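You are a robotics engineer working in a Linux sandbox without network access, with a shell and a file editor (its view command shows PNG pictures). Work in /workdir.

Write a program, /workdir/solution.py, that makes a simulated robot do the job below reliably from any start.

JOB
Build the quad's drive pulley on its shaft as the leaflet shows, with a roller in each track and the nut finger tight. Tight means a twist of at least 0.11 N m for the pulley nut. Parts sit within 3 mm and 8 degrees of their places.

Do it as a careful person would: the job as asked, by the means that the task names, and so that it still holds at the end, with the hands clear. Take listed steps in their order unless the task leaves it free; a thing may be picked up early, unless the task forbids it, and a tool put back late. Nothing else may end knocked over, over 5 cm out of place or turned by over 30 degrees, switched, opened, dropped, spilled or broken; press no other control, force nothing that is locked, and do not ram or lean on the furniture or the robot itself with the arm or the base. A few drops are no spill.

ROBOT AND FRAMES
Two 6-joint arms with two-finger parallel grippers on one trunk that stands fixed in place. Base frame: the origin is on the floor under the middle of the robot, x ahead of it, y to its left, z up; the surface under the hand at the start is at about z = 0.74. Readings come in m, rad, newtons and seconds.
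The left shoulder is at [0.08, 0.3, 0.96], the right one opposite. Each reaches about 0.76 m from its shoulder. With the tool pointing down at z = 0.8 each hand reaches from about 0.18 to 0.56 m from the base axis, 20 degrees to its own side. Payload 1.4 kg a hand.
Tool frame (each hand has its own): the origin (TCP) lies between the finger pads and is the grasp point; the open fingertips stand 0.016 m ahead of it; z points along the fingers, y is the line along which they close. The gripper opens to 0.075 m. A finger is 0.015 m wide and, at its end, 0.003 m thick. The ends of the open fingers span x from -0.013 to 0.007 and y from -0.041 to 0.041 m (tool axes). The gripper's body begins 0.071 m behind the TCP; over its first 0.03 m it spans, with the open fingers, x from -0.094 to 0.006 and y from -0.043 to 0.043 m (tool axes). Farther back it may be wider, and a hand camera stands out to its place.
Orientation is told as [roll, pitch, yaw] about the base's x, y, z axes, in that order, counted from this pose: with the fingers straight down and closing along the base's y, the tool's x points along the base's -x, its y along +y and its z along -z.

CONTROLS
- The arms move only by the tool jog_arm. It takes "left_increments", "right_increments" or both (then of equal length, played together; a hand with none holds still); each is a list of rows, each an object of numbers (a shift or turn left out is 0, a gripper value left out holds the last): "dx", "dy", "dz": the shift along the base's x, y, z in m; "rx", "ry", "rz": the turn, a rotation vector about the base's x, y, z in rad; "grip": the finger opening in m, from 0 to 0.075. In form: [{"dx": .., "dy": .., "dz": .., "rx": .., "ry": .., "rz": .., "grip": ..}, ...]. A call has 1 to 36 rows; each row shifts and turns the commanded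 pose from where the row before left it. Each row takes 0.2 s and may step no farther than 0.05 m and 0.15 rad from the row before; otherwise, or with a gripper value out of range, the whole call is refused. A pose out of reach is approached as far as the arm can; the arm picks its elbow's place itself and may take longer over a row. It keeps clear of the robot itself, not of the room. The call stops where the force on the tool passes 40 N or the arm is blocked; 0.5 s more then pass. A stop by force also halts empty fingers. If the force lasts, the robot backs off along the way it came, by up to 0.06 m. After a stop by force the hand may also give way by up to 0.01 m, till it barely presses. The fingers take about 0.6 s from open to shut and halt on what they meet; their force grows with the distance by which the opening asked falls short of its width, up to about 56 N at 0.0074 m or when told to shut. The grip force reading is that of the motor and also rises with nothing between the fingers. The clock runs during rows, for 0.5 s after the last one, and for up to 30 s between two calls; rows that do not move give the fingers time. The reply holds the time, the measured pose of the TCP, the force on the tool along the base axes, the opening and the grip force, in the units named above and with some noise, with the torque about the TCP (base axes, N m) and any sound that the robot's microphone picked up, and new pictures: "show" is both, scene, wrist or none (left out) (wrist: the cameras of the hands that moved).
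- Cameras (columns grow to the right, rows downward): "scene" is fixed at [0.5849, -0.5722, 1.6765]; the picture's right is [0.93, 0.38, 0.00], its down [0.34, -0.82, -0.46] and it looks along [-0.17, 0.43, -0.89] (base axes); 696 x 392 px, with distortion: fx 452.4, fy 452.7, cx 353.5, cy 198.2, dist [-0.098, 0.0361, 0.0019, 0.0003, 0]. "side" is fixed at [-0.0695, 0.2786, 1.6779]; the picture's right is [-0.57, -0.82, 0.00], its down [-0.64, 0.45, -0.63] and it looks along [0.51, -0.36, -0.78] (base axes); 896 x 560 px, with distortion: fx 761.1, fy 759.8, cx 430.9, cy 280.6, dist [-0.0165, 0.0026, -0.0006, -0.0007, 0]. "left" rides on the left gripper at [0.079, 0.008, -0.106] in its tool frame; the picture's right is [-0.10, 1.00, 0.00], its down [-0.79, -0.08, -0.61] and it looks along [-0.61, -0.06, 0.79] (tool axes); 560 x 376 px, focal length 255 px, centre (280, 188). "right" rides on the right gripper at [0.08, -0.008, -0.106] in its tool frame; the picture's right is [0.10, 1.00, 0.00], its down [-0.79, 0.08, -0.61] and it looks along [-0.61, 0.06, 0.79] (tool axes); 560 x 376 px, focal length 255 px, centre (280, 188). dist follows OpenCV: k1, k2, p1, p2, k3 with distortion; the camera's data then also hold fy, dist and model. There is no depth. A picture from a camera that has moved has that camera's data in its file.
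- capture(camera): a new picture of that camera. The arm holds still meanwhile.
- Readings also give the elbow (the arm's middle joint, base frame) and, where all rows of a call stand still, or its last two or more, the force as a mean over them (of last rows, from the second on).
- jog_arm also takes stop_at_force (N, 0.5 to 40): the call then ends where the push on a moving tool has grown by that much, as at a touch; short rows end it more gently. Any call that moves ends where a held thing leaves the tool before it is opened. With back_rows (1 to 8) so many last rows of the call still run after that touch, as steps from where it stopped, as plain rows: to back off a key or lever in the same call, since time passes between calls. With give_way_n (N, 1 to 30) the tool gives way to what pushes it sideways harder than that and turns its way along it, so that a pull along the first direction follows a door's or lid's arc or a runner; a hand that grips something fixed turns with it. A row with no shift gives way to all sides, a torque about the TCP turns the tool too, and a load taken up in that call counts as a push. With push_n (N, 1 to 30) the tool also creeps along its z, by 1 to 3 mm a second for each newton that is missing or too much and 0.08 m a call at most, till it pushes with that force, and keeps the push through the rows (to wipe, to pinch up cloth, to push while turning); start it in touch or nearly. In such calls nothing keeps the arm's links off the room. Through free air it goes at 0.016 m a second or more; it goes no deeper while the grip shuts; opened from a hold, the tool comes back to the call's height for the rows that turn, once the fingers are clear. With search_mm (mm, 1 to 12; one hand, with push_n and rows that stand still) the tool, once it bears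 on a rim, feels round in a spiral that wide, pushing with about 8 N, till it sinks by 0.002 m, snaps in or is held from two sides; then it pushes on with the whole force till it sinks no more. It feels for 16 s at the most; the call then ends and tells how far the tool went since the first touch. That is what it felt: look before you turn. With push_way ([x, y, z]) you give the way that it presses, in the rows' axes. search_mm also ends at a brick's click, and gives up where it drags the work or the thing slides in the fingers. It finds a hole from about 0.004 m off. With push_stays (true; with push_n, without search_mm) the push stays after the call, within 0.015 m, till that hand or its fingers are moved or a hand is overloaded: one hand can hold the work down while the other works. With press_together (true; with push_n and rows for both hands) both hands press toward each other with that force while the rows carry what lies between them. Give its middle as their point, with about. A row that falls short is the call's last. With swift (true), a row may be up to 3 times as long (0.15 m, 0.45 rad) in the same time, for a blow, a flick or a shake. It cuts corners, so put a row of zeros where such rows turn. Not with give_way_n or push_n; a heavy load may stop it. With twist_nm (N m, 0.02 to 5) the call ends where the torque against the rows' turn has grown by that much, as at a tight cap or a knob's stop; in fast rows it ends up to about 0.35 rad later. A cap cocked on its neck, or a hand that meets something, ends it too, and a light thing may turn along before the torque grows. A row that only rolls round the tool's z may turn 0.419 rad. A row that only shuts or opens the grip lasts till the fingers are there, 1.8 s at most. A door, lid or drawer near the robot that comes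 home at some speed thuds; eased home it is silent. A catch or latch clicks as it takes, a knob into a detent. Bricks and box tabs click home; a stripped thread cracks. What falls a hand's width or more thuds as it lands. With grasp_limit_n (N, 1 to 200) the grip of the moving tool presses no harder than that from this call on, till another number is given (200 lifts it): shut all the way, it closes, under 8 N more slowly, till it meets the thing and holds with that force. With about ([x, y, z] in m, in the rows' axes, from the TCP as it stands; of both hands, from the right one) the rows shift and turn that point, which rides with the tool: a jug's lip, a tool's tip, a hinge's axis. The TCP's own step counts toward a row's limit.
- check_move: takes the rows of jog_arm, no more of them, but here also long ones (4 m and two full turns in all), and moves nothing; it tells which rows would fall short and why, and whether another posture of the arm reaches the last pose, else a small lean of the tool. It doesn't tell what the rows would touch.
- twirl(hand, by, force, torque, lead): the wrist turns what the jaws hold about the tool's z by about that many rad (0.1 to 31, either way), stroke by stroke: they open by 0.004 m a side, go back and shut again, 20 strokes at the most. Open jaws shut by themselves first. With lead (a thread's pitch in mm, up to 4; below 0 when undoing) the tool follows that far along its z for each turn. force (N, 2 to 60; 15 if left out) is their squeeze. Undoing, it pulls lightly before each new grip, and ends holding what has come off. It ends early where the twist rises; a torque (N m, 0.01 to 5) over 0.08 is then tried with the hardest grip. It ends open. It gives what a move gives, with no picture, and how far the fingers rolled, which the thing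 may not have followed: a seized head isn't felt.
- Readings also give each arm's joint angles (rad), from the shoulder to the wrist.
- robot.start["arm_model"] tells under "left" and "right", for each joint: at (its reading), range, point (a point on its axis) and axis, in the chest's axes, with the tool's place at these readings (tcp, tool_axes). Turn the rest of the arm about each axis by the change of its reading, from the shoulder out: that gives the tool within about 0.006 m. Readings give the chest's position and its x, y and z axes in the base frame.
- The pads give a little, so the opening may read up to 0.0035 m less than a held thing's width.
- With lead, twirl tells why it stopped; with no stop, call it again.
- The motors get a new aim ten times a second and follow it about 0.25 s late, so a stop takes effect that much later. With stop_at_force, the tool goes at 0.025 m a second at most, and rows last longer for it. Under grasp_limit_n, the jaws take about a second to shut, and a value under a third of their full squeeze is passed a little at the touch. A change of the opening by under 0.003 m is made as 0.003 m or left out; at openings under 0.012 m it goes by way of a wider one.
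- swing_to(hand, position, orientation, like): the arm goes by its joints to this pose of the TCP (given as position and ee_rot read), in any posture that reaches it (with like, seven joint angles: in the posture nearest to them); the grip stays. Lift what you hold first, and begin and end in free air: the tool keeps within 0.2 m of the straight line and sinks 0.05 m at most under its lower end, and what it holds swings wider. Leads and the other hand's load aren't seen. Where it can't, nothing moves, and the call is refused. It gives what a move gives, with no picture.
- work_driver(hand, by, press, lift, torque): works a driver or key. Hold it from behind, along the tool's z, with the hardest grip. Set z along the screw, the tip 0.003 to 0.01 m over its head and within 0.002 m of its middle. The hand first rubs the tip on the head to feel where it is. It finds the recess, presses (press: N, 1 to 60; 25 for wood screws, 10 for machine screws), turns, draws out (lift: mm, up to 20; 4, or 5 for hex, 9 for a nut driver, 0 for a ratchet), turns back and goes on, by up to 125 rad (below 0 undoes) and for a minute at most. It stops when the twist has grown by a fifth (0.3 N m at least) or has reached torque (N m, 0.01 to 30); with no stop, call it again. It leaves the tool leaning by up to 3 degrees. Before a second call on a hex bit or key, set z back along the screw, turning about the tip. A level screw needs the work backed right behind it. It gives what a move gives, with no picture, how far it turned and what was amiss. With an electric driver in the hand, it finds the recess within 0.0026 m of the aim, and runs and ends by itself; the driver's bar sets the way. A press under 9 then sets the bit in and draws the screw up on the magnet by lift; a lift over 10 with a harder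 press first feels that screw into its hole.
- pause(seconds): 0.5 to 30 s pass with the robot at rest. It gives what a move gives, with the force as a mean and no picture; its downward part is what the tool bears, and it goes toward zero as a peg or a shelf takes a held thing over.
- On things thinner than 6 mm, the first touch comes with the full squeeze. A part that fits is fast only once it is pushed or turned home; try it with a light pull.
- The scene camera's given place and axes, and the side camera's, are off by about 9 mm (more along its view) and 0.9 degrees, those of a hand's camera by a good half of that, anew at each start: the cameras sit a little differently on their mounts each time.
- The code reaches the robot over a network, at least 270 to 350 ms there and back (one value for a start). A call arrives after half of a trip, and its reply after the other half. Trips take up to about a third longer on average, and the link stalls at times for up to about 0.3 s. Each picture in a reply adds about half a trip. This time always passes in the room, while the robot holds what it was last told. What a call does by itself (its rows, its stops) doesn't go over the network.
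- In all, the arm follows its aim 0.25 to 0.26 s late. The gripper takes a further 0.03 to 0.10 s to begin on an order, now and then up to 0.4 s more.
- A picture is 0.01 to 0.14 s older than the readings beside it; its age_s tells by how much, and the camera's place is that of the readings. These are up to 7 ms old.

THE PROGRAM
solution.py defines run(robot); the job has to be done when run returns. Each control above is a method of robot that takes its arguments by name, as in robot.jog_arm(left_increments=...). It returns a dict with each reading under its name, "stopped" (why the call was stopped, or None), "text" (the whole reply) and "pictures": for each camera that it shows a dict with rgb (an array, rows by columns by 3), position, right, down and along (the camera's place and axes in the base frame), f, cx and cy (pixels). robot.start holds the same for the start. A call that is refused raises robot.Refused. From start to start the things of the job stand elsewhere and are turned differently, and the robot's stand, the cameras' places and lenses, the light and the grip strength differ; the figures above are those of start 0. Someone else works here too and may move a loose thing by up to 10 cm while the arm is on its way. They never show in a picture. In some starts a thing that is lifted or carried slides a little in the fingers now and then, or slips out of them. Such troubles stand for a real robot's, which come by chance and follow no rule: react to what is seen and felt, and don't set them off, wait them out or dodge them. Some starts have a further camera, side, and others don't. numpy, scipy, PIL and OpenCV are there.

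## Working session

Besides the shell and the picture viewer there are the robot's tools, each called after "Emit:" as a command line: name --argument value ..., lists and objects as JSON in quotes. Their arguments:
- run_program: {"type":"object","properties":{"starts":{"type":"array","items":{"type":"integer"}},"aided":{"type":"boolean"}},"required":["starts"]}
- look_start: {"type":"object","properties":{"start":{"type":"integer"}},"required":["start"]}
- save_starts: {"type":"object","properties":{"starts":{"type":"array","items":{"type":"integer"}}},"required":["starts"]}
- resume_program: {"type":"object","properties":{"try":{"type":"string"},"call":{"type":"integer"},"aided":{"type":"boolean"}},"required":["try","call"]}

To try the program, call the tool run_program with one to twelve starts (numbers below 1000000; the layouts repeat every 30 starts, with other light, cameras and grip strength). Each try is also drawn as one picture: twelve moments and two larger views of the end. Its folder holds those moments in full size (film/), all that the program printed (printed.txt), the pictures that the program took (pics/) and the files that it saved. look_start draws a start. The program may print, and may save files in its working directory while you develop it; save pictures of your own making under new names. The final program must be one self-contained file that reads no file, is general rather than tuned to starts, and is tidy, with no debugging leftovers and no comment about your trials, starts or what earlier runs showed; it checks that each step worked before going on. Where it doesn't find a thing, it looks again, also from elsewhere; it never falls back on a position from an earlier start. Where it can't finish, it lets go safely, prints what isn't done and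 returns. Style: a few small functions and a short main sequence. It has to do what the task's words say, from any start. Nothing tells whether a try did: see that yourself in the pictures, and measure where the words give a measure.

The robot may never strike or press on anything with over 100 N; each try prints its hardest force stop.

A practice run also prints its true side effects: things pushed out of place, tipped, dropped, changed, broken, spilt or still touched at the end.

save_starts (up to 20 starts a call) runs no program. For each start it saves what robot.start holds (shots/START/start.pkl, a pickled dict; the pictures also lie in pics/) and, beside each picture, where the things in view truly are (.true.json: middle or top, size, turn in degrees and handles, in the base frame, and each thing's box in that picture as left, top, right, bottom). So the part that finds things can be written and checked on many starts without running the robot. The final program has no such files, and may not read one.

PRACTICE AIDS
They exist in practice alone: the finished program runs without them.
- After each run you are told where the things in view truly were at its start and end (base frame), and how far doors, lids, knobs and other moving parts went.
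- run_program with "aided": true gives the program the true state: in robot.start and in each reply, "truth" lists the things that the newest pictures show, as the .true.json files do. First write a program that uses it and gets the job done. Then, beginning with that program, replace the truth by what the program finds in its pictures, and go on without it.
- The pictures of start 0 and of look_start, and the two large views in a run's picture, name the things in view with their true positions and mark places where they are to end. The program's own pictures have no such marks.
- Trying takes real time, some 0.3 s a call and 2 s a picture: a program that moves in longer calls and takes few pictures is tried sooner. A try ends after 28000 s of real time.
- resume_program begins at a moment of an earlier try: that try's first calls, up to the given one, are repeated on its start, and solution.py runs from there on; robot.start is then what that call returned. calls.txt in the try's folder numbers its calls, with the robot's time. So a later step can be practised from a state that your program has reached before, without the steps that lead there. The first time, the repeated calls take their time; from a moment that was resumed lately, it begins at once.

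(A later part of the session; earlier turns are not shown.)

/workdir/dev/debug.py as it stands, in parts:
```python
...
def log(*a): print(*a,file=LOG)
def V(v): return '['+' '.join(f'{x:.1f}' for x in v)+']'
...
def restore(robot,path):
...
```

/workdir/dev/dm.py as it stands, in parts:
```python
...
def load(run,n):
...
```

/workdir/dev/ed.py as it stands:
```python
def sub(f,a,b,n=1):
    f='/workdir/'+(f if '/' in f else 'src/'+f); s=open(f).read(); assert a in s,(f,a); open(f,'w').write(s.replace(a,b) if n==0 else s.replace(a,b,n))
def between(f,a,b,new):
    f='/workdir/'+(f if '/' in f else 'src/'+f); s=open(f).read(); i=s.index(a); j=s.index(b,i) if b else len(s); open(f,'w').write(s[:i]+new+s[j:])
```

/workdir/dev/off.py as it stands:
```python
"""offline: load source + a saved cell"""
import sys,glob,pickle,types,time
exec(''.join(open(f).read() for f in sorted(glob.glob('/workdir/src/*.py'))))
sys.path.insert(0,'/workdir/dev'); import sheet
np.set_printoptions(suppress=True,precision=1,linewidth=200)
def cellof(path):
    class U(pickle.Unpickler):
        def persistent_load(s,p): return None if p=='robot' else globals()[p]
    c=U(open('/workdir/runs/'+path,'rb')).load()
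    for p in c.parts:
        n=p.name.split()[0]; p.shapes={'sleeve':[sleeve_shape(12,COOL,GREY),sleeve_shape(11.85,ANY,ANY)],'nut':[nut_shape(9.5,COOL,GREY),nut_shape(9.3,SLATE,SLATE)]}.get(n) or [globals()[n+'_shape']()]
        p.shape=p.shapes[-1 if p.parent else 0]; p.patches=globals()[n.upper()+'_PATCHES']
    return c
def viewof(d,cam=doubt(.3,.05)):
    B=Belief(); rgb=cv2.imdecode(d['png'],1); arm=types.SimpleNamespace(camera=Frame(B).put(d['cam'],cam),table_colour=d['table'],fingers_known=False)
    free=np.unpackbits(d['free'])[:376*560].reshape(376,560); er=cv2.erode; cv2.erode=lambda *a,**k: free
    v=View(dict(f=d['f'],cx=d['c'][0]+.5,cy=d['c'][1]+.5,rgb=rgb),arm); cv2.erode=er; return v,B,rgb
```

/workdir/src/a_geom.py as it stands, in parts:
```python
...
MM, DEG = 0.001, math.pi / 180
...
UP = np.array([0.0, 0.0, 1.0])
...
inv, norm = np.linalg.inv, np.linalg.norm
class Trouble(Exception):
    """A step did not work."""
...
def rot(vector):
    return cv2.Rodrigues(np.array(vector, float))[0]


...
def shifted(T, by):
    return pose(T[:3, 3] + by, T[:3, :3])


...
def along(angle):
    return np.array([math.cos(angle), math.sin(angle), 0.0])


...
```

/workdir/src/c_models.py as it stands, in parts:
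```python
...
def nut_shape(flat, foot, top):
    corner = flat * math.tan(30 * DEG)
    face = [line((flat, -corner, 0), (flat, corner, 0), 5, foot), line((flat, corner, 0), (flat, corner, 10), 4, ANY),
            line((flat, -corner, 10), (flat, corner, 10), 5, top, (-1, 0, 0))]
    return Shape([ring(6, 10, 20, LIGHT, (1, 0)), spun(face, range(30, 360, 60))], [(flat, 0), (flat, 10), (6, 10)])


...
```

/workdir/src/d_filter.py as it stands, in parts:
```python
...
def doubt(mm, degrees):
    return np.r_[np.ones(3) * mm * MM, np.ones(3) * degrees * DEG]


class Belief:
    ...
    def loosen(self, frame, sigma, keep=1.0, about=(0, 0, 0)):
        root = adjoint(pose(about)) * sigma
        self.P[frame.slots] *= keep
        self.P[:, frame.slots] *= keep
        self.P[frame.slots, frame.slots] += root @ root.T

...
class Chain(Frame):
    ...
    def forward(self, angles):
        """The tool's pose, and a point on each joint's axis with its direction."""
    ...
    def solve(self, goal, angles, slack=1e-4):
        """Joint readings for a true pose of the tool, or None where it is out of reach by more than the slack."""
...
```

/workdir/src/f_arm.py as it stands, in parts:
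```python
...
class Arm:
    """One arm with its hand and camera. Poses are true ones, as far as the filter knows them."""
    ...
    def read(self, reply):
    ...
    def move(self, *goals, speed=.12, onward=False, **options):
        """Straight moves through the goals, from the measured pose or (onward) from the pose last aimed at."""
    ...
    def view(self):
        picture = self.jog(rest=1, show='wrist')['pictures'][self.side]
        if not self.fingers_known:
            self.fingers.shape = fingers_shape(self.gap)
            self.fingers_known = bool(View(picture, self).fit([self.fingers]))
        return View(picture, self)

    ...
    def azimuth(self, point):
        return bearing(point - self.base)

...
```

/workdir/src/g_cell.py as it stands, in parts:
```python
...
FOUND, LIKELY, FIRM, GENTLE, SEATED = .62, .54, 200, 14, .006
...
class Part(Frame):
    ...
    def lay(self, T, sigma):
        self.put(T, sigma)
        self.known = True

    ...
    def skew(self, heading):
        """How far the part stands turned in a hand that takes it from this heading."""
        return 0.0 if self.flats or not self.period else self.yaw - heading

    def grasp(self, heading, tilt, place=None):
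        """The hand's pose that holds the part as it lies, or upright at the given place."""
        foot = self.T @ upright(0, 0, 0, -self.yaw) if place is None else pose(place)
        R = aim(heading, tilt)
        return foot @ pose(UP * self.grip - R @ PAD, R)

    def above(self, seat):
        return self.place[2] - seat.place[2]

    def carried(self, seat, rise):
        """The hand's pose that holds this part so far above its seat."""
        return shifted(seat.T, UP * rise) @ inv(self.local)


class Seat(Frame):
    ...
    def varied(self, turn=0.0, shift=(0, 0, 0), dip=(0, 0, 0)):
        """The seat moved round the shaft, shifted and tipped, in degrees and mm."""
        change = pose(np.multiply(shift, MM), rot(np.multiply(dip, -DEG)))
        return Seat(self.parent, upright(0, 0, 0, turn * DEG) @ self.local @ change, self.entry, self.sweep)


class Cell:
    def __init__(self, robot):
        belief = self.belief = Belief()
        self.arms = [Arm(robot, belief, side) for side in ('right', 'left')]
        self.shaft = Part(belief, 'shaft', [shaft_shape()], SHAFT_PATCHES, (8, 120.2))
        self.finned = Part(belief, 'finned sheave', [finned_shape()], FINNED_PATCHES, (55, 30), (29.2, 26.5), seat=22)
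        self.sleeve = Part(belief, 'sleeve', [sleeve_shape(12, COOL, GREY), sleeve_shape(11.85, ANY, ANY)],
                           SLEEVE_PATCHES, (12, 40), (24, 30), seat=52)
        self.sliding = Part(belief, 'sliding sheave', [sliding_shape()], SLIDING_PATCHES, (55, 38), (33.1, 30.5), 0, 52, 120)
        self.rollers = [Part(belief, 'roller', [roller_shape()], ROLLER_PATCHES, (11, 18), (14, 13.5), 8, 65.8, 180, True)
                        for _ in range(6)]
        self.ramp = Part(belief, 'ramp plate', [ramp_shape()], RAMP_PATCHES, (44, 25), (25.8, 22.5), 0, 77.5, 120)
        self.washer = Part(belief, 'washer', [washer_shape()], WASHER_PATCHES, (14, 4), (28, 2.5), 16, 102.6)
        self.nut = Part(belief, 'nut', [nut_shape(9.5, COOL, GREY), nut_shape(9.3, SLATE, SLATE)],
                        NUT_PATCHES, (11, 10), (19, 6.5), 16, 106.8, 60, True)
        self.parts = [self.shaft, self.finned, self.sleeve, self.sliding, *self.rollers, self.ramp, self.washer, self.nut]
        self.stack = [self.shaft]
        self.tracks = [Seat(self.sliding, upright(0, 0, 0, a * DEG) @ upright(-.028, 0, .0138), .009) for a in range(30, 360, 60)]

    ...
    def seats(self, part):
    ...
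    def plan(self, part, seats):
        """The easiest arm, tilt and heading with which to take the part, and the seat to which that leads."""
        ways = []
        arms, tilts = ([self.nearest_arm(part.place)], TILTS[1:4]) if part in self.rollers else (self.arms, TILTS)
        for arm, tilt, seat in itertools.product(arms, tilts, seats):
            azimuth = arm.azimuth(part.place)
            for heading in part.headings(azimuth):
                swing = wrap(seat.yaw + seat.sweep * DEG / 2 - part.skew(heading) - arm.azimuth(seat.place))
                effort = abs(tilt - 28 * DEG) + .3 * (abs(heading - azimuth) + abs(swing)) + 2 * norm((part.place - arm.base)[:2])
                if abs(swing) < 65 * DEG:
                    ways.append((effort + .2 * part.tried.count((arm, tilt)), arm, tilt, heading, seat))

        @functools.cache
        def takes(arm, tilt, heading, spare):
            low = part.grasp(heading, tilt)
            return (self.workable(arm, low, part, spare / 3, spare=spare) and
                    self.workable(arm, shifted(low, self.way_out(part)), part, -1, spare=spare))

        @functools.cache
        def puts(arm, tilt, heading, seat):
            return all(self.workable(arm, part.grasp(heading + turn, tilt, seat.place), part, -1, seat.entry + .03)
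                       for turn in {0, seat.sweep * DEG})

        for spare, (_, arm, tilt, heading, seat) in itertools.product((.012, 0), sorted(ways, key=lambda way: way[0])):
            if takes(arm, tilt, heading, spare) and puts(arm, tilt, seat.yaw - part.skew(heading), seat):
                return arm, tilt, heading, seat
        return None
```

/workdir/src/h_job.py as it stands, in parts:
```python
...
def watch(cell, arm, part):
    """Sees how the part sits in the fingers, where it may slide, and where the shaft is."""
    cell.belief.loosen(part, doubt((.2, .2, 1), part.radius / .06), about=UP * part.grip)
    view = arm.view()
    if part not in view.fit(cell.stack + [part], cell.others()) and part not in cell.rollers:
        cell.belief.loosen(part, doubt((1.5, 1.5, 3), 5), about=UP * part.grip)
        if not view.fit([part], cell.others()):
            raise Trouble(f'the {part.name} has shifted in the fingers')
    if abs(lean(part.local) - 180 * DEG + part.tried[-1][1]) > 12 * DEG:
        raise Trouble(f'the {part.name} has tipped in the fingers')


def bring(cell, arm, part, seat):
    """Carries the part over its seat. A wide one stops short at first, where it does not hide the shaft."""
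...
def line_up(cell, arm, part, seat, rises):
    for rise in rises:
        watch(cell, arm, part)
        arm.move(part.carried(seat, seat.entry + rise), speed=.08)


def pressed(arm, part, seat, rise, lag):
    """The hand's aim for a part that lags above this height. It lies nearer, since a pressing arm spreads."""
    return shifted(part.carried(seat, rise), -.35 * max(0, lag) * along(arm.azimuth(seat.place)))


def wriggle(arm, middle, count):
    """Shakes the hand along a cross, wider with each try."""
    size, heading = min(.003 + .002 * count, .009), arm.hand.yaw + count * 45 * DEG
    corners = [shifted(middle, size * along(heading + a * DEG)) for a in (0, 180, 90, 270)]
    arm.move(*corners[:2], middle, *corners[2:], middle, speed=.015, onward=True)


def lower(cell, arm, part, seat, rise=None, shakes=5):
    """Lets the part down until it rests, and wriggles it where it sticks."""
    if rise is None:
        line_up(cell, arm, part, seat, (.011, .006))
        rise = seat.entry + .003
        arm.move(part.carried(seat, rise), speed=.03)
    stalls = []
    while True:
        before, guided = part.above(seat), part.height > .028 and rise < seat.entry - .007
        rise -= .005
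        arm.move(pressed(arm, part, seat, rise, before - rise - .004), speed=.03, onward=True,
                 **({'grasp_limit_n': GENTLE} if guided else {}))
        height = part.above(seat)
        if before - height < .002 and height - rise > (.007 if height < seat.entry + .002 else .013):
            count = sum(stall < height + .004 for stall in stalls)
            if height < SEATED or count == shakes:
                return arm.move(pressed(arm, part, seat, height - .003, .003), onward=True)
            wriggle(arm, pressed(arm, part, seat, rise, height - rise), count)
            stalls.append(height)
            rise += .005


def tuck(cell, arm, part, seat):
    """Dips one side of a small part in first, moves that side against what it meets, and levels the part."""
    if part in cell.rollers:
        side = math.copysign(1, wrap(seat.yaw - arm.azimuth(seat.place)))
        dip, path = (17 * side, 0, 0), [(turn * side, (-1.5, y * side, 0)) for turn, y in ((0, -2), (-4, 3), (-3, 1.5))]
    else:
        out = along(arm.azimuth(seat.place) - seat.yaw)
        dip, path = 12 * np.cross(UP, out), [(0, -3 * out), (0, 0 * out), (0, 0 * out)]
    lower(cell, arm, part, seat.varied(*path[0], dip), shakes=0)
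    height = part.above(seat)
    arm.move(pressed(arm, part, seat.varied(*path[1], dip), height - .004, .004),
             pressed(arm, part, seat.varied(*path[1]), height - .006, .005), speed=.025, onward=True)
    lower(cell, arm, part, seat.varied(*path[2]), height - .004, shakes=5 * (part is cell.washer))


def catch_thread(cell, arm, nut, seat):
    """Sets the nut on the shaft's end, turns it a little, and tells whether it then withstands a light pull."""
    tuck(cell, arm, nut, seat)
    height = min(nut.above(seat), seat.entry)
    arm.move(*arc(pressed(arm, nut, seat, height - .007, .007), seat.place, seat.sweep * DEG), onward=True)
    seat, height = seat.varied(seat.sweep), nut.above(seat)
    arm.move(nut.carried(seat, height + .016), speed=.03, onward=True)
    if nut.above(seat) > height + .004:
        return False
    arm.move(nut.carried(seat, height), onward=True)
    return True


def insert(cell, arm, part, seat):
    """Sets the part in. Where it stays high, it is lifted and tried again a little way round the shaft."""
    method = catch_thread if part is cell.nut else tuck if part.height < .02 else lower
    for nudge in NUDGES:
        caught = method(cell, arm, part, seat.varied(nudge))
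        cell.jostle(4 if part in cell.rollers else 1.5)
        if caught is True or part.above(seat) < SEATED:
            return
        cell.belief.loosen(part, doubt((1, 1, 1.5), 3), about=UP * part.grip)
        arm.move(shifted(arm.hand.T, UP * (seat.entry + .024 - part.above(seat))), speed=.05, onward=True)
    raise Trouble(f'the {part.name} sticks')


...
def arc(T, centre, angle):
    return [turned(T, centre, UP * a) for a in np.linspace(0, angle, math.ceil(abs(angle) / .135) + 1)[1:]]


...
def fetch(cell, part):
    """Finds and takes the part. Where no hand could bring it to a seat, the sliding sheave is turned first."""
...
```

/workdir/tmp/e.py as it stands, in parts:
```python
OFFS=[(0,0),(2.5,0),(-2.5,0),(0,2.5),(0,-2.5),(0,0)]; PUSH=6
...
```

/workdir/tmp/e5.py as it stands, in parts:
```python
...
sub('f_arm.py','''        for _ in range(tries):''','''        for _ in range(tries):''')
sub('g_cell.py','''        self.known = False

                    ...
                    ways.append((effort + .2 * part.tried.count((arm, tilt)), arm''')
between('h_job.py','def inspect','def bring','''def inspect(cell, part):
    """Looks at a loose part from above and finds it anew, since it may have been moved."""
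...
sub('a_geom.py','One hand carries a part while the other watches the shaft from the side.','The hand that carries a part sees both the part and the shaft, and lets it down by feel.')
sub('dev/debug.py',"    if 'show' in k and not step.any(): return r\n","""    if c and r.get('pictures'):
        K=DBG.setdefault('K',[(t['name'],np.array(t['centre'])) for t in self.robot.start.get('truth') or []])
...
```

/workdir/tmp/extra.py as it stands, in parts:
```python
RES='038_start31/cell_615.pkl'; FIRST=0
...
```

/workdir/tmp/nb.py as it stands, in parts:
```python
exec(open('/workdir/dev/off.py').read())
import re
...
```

```bash
cd /workdir && PYTHONPATH=dev python - <<'E'
from ed import *
sub('g_cell.py',"def puts(arm, tilt, heading, seat):","def puts(arm, tilt, heading, seat, spare):")
sub('g_cell.py',"part, -1, seat.entry + .03)","part, -1, seat.entry + .02, spare)")
sub('g_cell.py',"seat.yaw - part.skew(heading), seat):","seat.yaw - part.skew(heading), seat, spare):")
sub('g_cell.py',"nut_shape(9.3, SLATE","nut_shape(9.25, SLATE")
for f in ('dev/debug.py','dev/off.py','dev/dm.py'): sub(f,"nut_shape(9.3,","nut_shape(9.25,")
E
cat > tmp/p.py <<'E'
exec(open('/workdir/dev/off.py').read())
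c=cellof('038_start39/cell_600.pkl'); D=pickle.load(open('runs/038_start39/d135.pkl','rb')); nut=c.nut; nut.lay(D['T'],doubt(1,1)); arm=c.arms[0]
r=c.plan(nut,c.seats(nut)); print(r and (r[1]/DEG,r[2]/DEG,r[3].yaw/DEG))
def margin(T):
    az=arm.azimuth(T[:3,3])
    for m in np.arange(-.03,.1,.002):
        if arm.chain.solve(shifted(T,m*along(az)),arm.home) is None: return round(m*1000)
for x,y in ((.498,0),(.548,-.05),(.498,.1),(.548,.05)):
  p=np.array([x,y,.74+.1068]); az=arm.azimuth(p)
  print(x,y,'%.3f'%norm((p-arm.base)[:2]),[(t,margin(nut.grasp(az+30*DEG,t*DEG,p+UP*.013)),margin(nut.grasp(az+30*DEG,t*DEG,p+UP*.033))) for t in (15,20,25,30)])
E
python tmp/p.py; python - <<'E'
import json,glob,numpy as np
out=[]
for s in range(30):
    T=[]
    for f in glob.glob(f'/workdir/shots/{s}/pics/*.true.json'): T+=json.load(open(f))['things']
    r=np.array([t['centre'] for t in T if 'roller' in t['name']]); n=[t for t in T if 'nut' in t['name']][0]
    out.append(f"{s}:({(r[:,0].min()+r[:,0].max())/2+.021:.2f},{r[:,1].max()+.131:.2f})"+(f"L{n['tilt']}" if n['tilt'] else ''))
print(*out)
E
```

```text
(np.float64(20.0), np.float64(-57.68112988090395), 59.65959456897678)
0.498 0 0.531 [(15, -2, -8), (20, 18, 12), (25, 38, 32), (30, 58, 52)]
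0.548 -0.05 0.548 [(15, -18, -26), (20, 2, -6), (25, 22, 14), (30, 42, 34)]
0.498 0.1 0.593 [(15, -30, -30), (20, -30, -30), (25, -24, -30), (30, -4, -10)]
0.548 0.05 0.601 [(15, -30, -30), (20, -30, -30), (25, -30, -30), (30, -10, -18)]
0:(0.45,-0.10) 1:(0.50,0.00) 2:(0.50,0.00)L26 3:(0.50,0.05)L25 4:(0.50,0.10) 5:(0.50,0.00) 6:(0.50,-0.10) 7:(0.50,0.05) 8:(0.50,0.00) 9:(0.50,0.00)L30 10:(0.50,0.00) 11:(0.50,0.05) 12:(0.50,0.05)L30 13:(0.55,-0.05) 14:(0.55,-0.10) 15:(0.55,-0.05) 16:(0.50,0.00) 17:(0.50,0.00) 18:(0.50,0.05) 19:(0.50,0.10) 20:(0.55,0.05)L30 21:(0.50,0.05)L28 22:(0.55,-0.05) 23:(0.55,0.00) 24:(0.50,0.10)L22 25:(0.50,0.00) 26:(0.50,-0.05) 27:(0.50,0.10) 28:(0.50,0.05) 29:(0.55,-0.05)
```

```bash
cd /workdir && PYTHONPATH=dev python - <<'E'
from ed import *
sub('g_cell.py',"< .32]","< .38]")
E
cat > dev/res_nut.py <<'E'
def peek(cell,arm,tag):
    arm.view(); t={o['name']:o for o in DBG['truth']}; n=t.get('pulley nut'); DBG['p']=DBG.get('p',0)+1
    c=np.mean([o['centre'] for k,o in t.items() if k in('finned sheave','sliding sheave','pulley sleeve','ramp plate')],0)
    R=rot(-UP*arm.azimuth(cell.shaft.place)); raw=arm.chain.forward(arm.chain.angles)[0][:3,3]
    log('PEEK',DBG['p'],tag,'true',V(R@(np.array(n['centre'])-(c[0],c[1],.745))*1000),'t',n['tilt'],'est',V(R@(cell.nut.place-cell.shaft.place)*1000),'lag',V(R@(raw-arm.aimed[:3,3])*1000),'real',V(R@(raw-DBG['cmd'])*1000),'F',V(R@arm.force))
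    cv2.imwrite(f"p{DBG['p']:03d}.png",DBG['rgb'][110:230,230:350,::-1])
_j2=Arm.jog
def _jog2(self,steps=(),*a,**k):
    if len(steps): DBG['cmd']=DBG['cmd']+np.sum(steps,0)[:3]
    return _j2(self,steps,*a,**k)
Arm.jog=_jog2
def _r(robot):
    cell=restore(robot,RES); nut=cell.nut; a=cell.arms[0]; DBG['cmd']=a.chain.forward(a.chain.angles)[0][:3,3]
    arm,seat=fetch(cell,nut); bring(cell,arm,nut,seat)
    out=along(arm.azimuth(seat.place)-seat.yaw); side=np.cross(UP,out)
    for a,b in OFFS:
        log('TRIAL',a,b); s=seat.varied(0,a*out+b*side)
        line_up(cell,arm,nut,s,(.011,.006))
        arm.move(nut.carried(s,s.entry+.003),speed=.03); peek(cell,arm,'over')
        lower(cell,arm,nut,s,s.entry+.003,0); peek(cell,arm,'down')
        h=nut.above(s)
        wriggle(arm,pressed(arm,nut,seat,h-.007,.007),0); peek(cell,arm,'shaken')
        h=nut.above(s)
        arm.move(*arc(pressed(arm,nut,seat,h-.007,.007),seat.place,-60*DEG),onward=True); peek(cell,arm,'turned')
        h=nut.above(seat)
        arm.move(nut.carried(seat.varied(-60),h+.016),speed=.03,onward=True)
        caught=nut.above(seat)<h+.004; peek(cell,arm,f'RESULT {caught}')
        if caught:
            arm.move(nut.carried(seat.varied(-60),h+.003),speed=.03,onward=True)
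            arm.move(*arc(arm.hand.T,nut.place,85*DEG))
        cell.belief.loosen(nut, doubt((1, 1, 1.5), 3), about=UP * nut.grip)
        arm.move(shifted(arm.hand.T,UP*(seat.entry+.024-nut.above(seat))),speed=.05)
        if nut.above(seat)<seat.entry+.012: log('STUCK'); return
        line_up(cell,arm,nut,seat,(.018,))
E
(echo "OFFS=[(0,0),(-1.5,0),(1.5,0),(0,1.5),(-3,0),(3,0)]"; cat dev/res_nut.py) > tmp/e.py; dev/rs 038_start31 nut 0 1 tmp/e.py
```

```text
1355 solution.py
038_start31 615
615 866.4 s jog_arm
```

Emit:
resume_program --try "038_start31" --call 615 --aided true

```text
start 31: the program ran to its end; ended at 1100 s after 155 calls; force stops 0; side effects: cv nut is still touched; picture: runs/040_start31/film.png
truly, at the start (base frame, m): finned sheave middle [0.487, 0.387, 0.755], turned 43.0 degrees; pulley sleeve middle [0.387, 0.062, 0.76], turned -26.0 degrees; sliding sheave middle [0.601, 0.017, 0.759], turned -89.0 degrees; roller weight middle [0.455, -0.131, 0.757], turned 0.0 degrees; roller weight middle [0.455, -0.175, 0.757], turned 0.0 degrees; roller weight middle [0.455, -0.219, 0.757], turned 0.0 degrees; roller weight middle [0.499, -0.131, 0.757], turned 0.0 degrees; roller weight middle [0.499, -0.175, 0.757], turned 0.0 degrees; roller weight middle [0.499, -0.219, 0.757], turned 0.0 degrees; ramp plate middle [0.605, -0.347, 0.752], turned -19.0 degrees; pulley washer middle [0.468, -0.297, 0.758], turned -90.0 degrees; pulley nut middle [0.469, -0.353, 0.761], turned -92.0 degrees
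truly, at the end (base frame, m): finned sheave middle [0.498, 0.0, 0.777], turned 8.0 degrees; sliding sheave middle [0.498, 0.0, 0.811], turned 63.0 degrees; ramp plate middle [0.498, 0.0, 0.83], turned 62.0 degrees; pulley washer middle [0.497, -0.001, 0.845], turned -60.0 degrees; pulley nut middle [0.488, -0.012, 0.865], turned -30.0 degrees; pulley leaflet middle [0.815, 0.165, 0.873], turned -91.0 degrees
```

```bash
cd /workdir && grep 'PEEK\|TRIAL\|TROUB\|STUCK\|Error\|stopped' runs/040_start31/log.txt | cut -c1-170
```

```text
TRIAL 0 0
PEEK 1 over true [0.0 0.0 124.0] t 0 est [0.4 0.1 124.3] lag [0.4 0.1 1.1] real [0.8 -1.2 2.1] F [-0.7 0.1 0.2]
PEEK 2 down true [0.0 0.0 120.0] t 1 est [-0.3 -0.3 119.4] lag [0.5 -0.2 2.5] real [0.9 -1.5 3.5] F [-3.8 -0.1 -0.3]
PEEK 3 shaken true [0.0 0.0 118.0] t 0 est [0.1 -0.1 117.7] lag [2.4 -0.1 5.2] real [2.8 -1.4 6.2] F [0.1 -0.2 2.8]
PEEK 4 turned true [0.0 0.0 118.0] t 0 est [-0.1 1.3 117.9] lag [0.6 -0.9 6.6] real [1.0 -2.2 7.6] F [-3.5 -0.5 1.6]
PEEK 5 RESULT True true [0.0 0.0 118.0] t 0 est [-0.1 0.7 118.7] lag [-0.1 0.7 -15.1] real [0.4 -0.6 -14.1] F [-4.1 -0.2 -6.4]
TRIAL -1.5 0
PEEK 6 over true [-2.5 1.7 125.0] t 1 est [-1.5 0.1 124.6] lag [-0.1 0.2 1.3] real [0.2 0.5 -0.9] F [-0.1 -0.4 0.3]
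PEEK 7 down true [-0.6 -4.4 120.0] t 1 est [0.0 -3.9 120.1] lag [2.4 -3.6 1.9] real [2.6 -3.3 -0.3] F [-2.6 0.2 -0.8]
PEEK 8 shaken true [1.1 -2.0 120.0] t 2 est [1.0 -2.0 119.8] lag [3.1 -1.9 6.4] real [3.3 -1.5 4.2] F [-1.7 0.5 0.2]
PEEK 9 turned true [0.0 0.0 118.0] t 0 est [0.3 0.6 118.9] lag [1.1 -1.5 5.5] real [1.3 -1.2 3.3] F [-3.2 0.7 -0.3]
PEEK 10 RESULT True true [0.0 0.0 118.0] t 0 est [0.2 -0.2 119.8] lag [0.4 -0.1 -14.9] real [0.7 0.2 -17.1] F [-1.8 -0.3 -4.5]
TRIAL 1.5 0
PEEK 11 over true [1.4 0.3 127.0] t 0 est [2.6 -0.1 126.2] lag [1.0 -0.0 2.9] real [0.6 0.7 0.7] F [-1.8 0.5 -0.2]
PEEK 12 down true [0.0 0.0 118.0] t 0 est [1.2 -0.2 117.6] lag [0.6 -0.1 3.5] real [0.2 0.6 1.3] F [-3.7 0.1 0.8]
PEEK 13 shaken true [0.0 0.0 118.0] t 0 est [1.2 -0.7 117.5] lag [3.3 -0.6 6.6] real [2.9 0.1 4.4] F [-1.1 0.5 1.4]
PEEK 14 turned true [0.0 0.0 118.0] t 0 est [0.9 0.5 117.8] lag [1.8 -1.5 6.7] real [1.4 -0.8 4.5] F [-3.4 -0.4 1.6]
PEEK 15 RESULT True true [0.0 0.0 118.0] t 0 est [1.1 -0.7 118.8] lag [1.3 -0.6 -14.8] real [0.9 0.2 -17.0] F [-2.0 -0.8 -5.9]
TRIAL 0 1.5
PEEK 16 over true [-1.1 2.0 124.0] t 1 est [0.3 1.8 124.0] lag [0.3 0.4 0.7] real [0.5 1.4 -3.2] F [0.2 -0.8 -0.5]
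PEEK 17 down true [0.0 0.0 118.0] t 0 est [1.6 0.6 117.4] lag [2.3 -0.8 2.4] real [2.5 0.2 -1.6] F [-3.2 -0.0 -1.1]
PEEK 18 shaken true [0.0 0.0 118.0] t 0 est [1.5 0.3 117.3] lag [3.6 0.4 6.6] real [3.8 1.5 2.7] F [3.0 -0.9 0.9]
PEEK 19 turned true [0.0 0.0 118.0] t 0 est [1.5 0.1 117.9] lag [2.3 -1.8 6.8] real [2.5 -0.8 2.8] F [-2.4 -0.8 -0.7]
PEEK 20 RESULT True true [0.0 0.0 118.0] t 0 est [1.6 -0.8 118.6] lag [1.6 -0.5 -15.3] real [1.9 0.5 -19.2] F [-1.8 -1.1 -7.0]
TRIAL -3 0
PEEK 21 over true [-4.2 -0.8 123.0] t 1 est [-2.9 0.4 122.4] lag [0.1 0.5 -0.8] real [0.0 0.2 -5.1] F [2.5 -0.9 0.2]
PEEK 22 down true [-3.0 0.9 122.0] t 1 est [-3.2 0.5 121.8] lag [0.6 0.6 4.8] real [0.5 0.4 0.5] F [-3.6 -0.1 -0.6]
PEEK 23 shaken true [0.0 0.0 118.0] t 0 est [-0.1 -0.1 117.4] lag [2.0 0.0 2.4] real [2.0 -0.2 -1.9] F [2.5 -0.1 -0.9]
PEEK 24 turned true [0.0 0.0 118.0] t 0 est [-0.4 1.1 117.7] lag [0.5 -1.0 6.7] real [0.5 -1.3 2.4] F [0.5 -1.4 1.1]
PEEK 25 RESULT True true [0.0 0.0 118.0] t 0 est [-0.6 0.2 118.9] lag [-0.2 0.5 -14.5] real [-0.2 0.2 -18.9] F [-2.0 -0.1 -5.9]
TRIAL 3 0
PEEK 26 over true [3.6 -0.0 125.0] t 1 est [3.9 -0.1 125.1] lag [1.0 -0.1 1.9] real [0.6 -0.9 1.9] F [-3.0 -0.5 -0.7]
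PEEK 27 down true [0.0 0.0 118.0] t 0 est [1.2 0.5 117.7] lag [-0.6 0.5 1.3] real [-1.0 -0.3 1.3] F [-2.4 -0.0 0.3]
PEEK 28 shaken true [0.0 0.0 118.0] t 0 est [1.1 0.4 117.6] lag [3.3 0.5 6.6] real [2.9 -0.3 6.6] F [2.6 -1.0 2.4]
PEEK 29 turned true [0.0 0.0 118.0] t 0 est [0.8 0.4 118.2] lag [1.7 -1.7 7.0] real [1.4 -2.5 7.0] F [-4.4 -0.8 0.7]
PEEK 30 RESULT True true [0.0 0.0 118.0] t 0 est [0.7 -0.3 119.2] lag [1.0 -0.1 -14.8] real [0.6 -0.9 -14.8] F [-2.1 -0.5 -4.4]
```

```bash
cd /workdir && PYTHONPATH=dev python - <<'E'
from ed import *
sub('h_job.py','''    tuck(cell, arm, nut, seat)
    height = min(nut.above(seat), seat.entry)
    arm.move(*arc(pressed(arm, nut, seat, height - .007, .007), seat.place, seat.sweep * DEG), onward=True)
''','''    lower(cell, arm, nut, seat, shakes=0)
    down = pressed(arm, nut, seat, seat.entry - .008, .007)
    for count in range(3):
        wriggle(arm, down, count)
        if nut.above(seat) < seat.entry - .0013:
            break
    arm.move(*arc(shifted(down, -.001 * UP), seat.place, seat.sweep * DEG), onward=True)
''')
sub('h_job.py','''                return arm.move(pressed(arm, part, seat, height - .003, .003), onward=True)
''','''                arm.move(pressed(arm, part, seat, height - .003, .003), onward=True)
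                return height < SEATED
''')
sub('h_job.py','''"""Lets the part down until it rests, and wriggles it where it sticks."""''','''"""Lets the part down until it rests, and wriggles it where it sticks. Tells whether it got to its seat."""''')
sub('h_job.py',"    lower(cell, arm, part, seat.varied(*path[2]), height","    return lower(cell, arm, part, seat.varied(*path[2]), height")
sub('h_job.py',"        caught = method(","        seated = method(")
sub('h_job.py',"        if caught is True or part.above(seat) < SEATED:","        if seated:")
sub('h_job.py',"> 12 * DEG:\n        raise Trouble(f'the {part.name} has tipped","> 20 * DEG:\n        raise Trouble(f'the {part.name} has tipped")
E
dev/mk
```

```text
1324 solution.py
```

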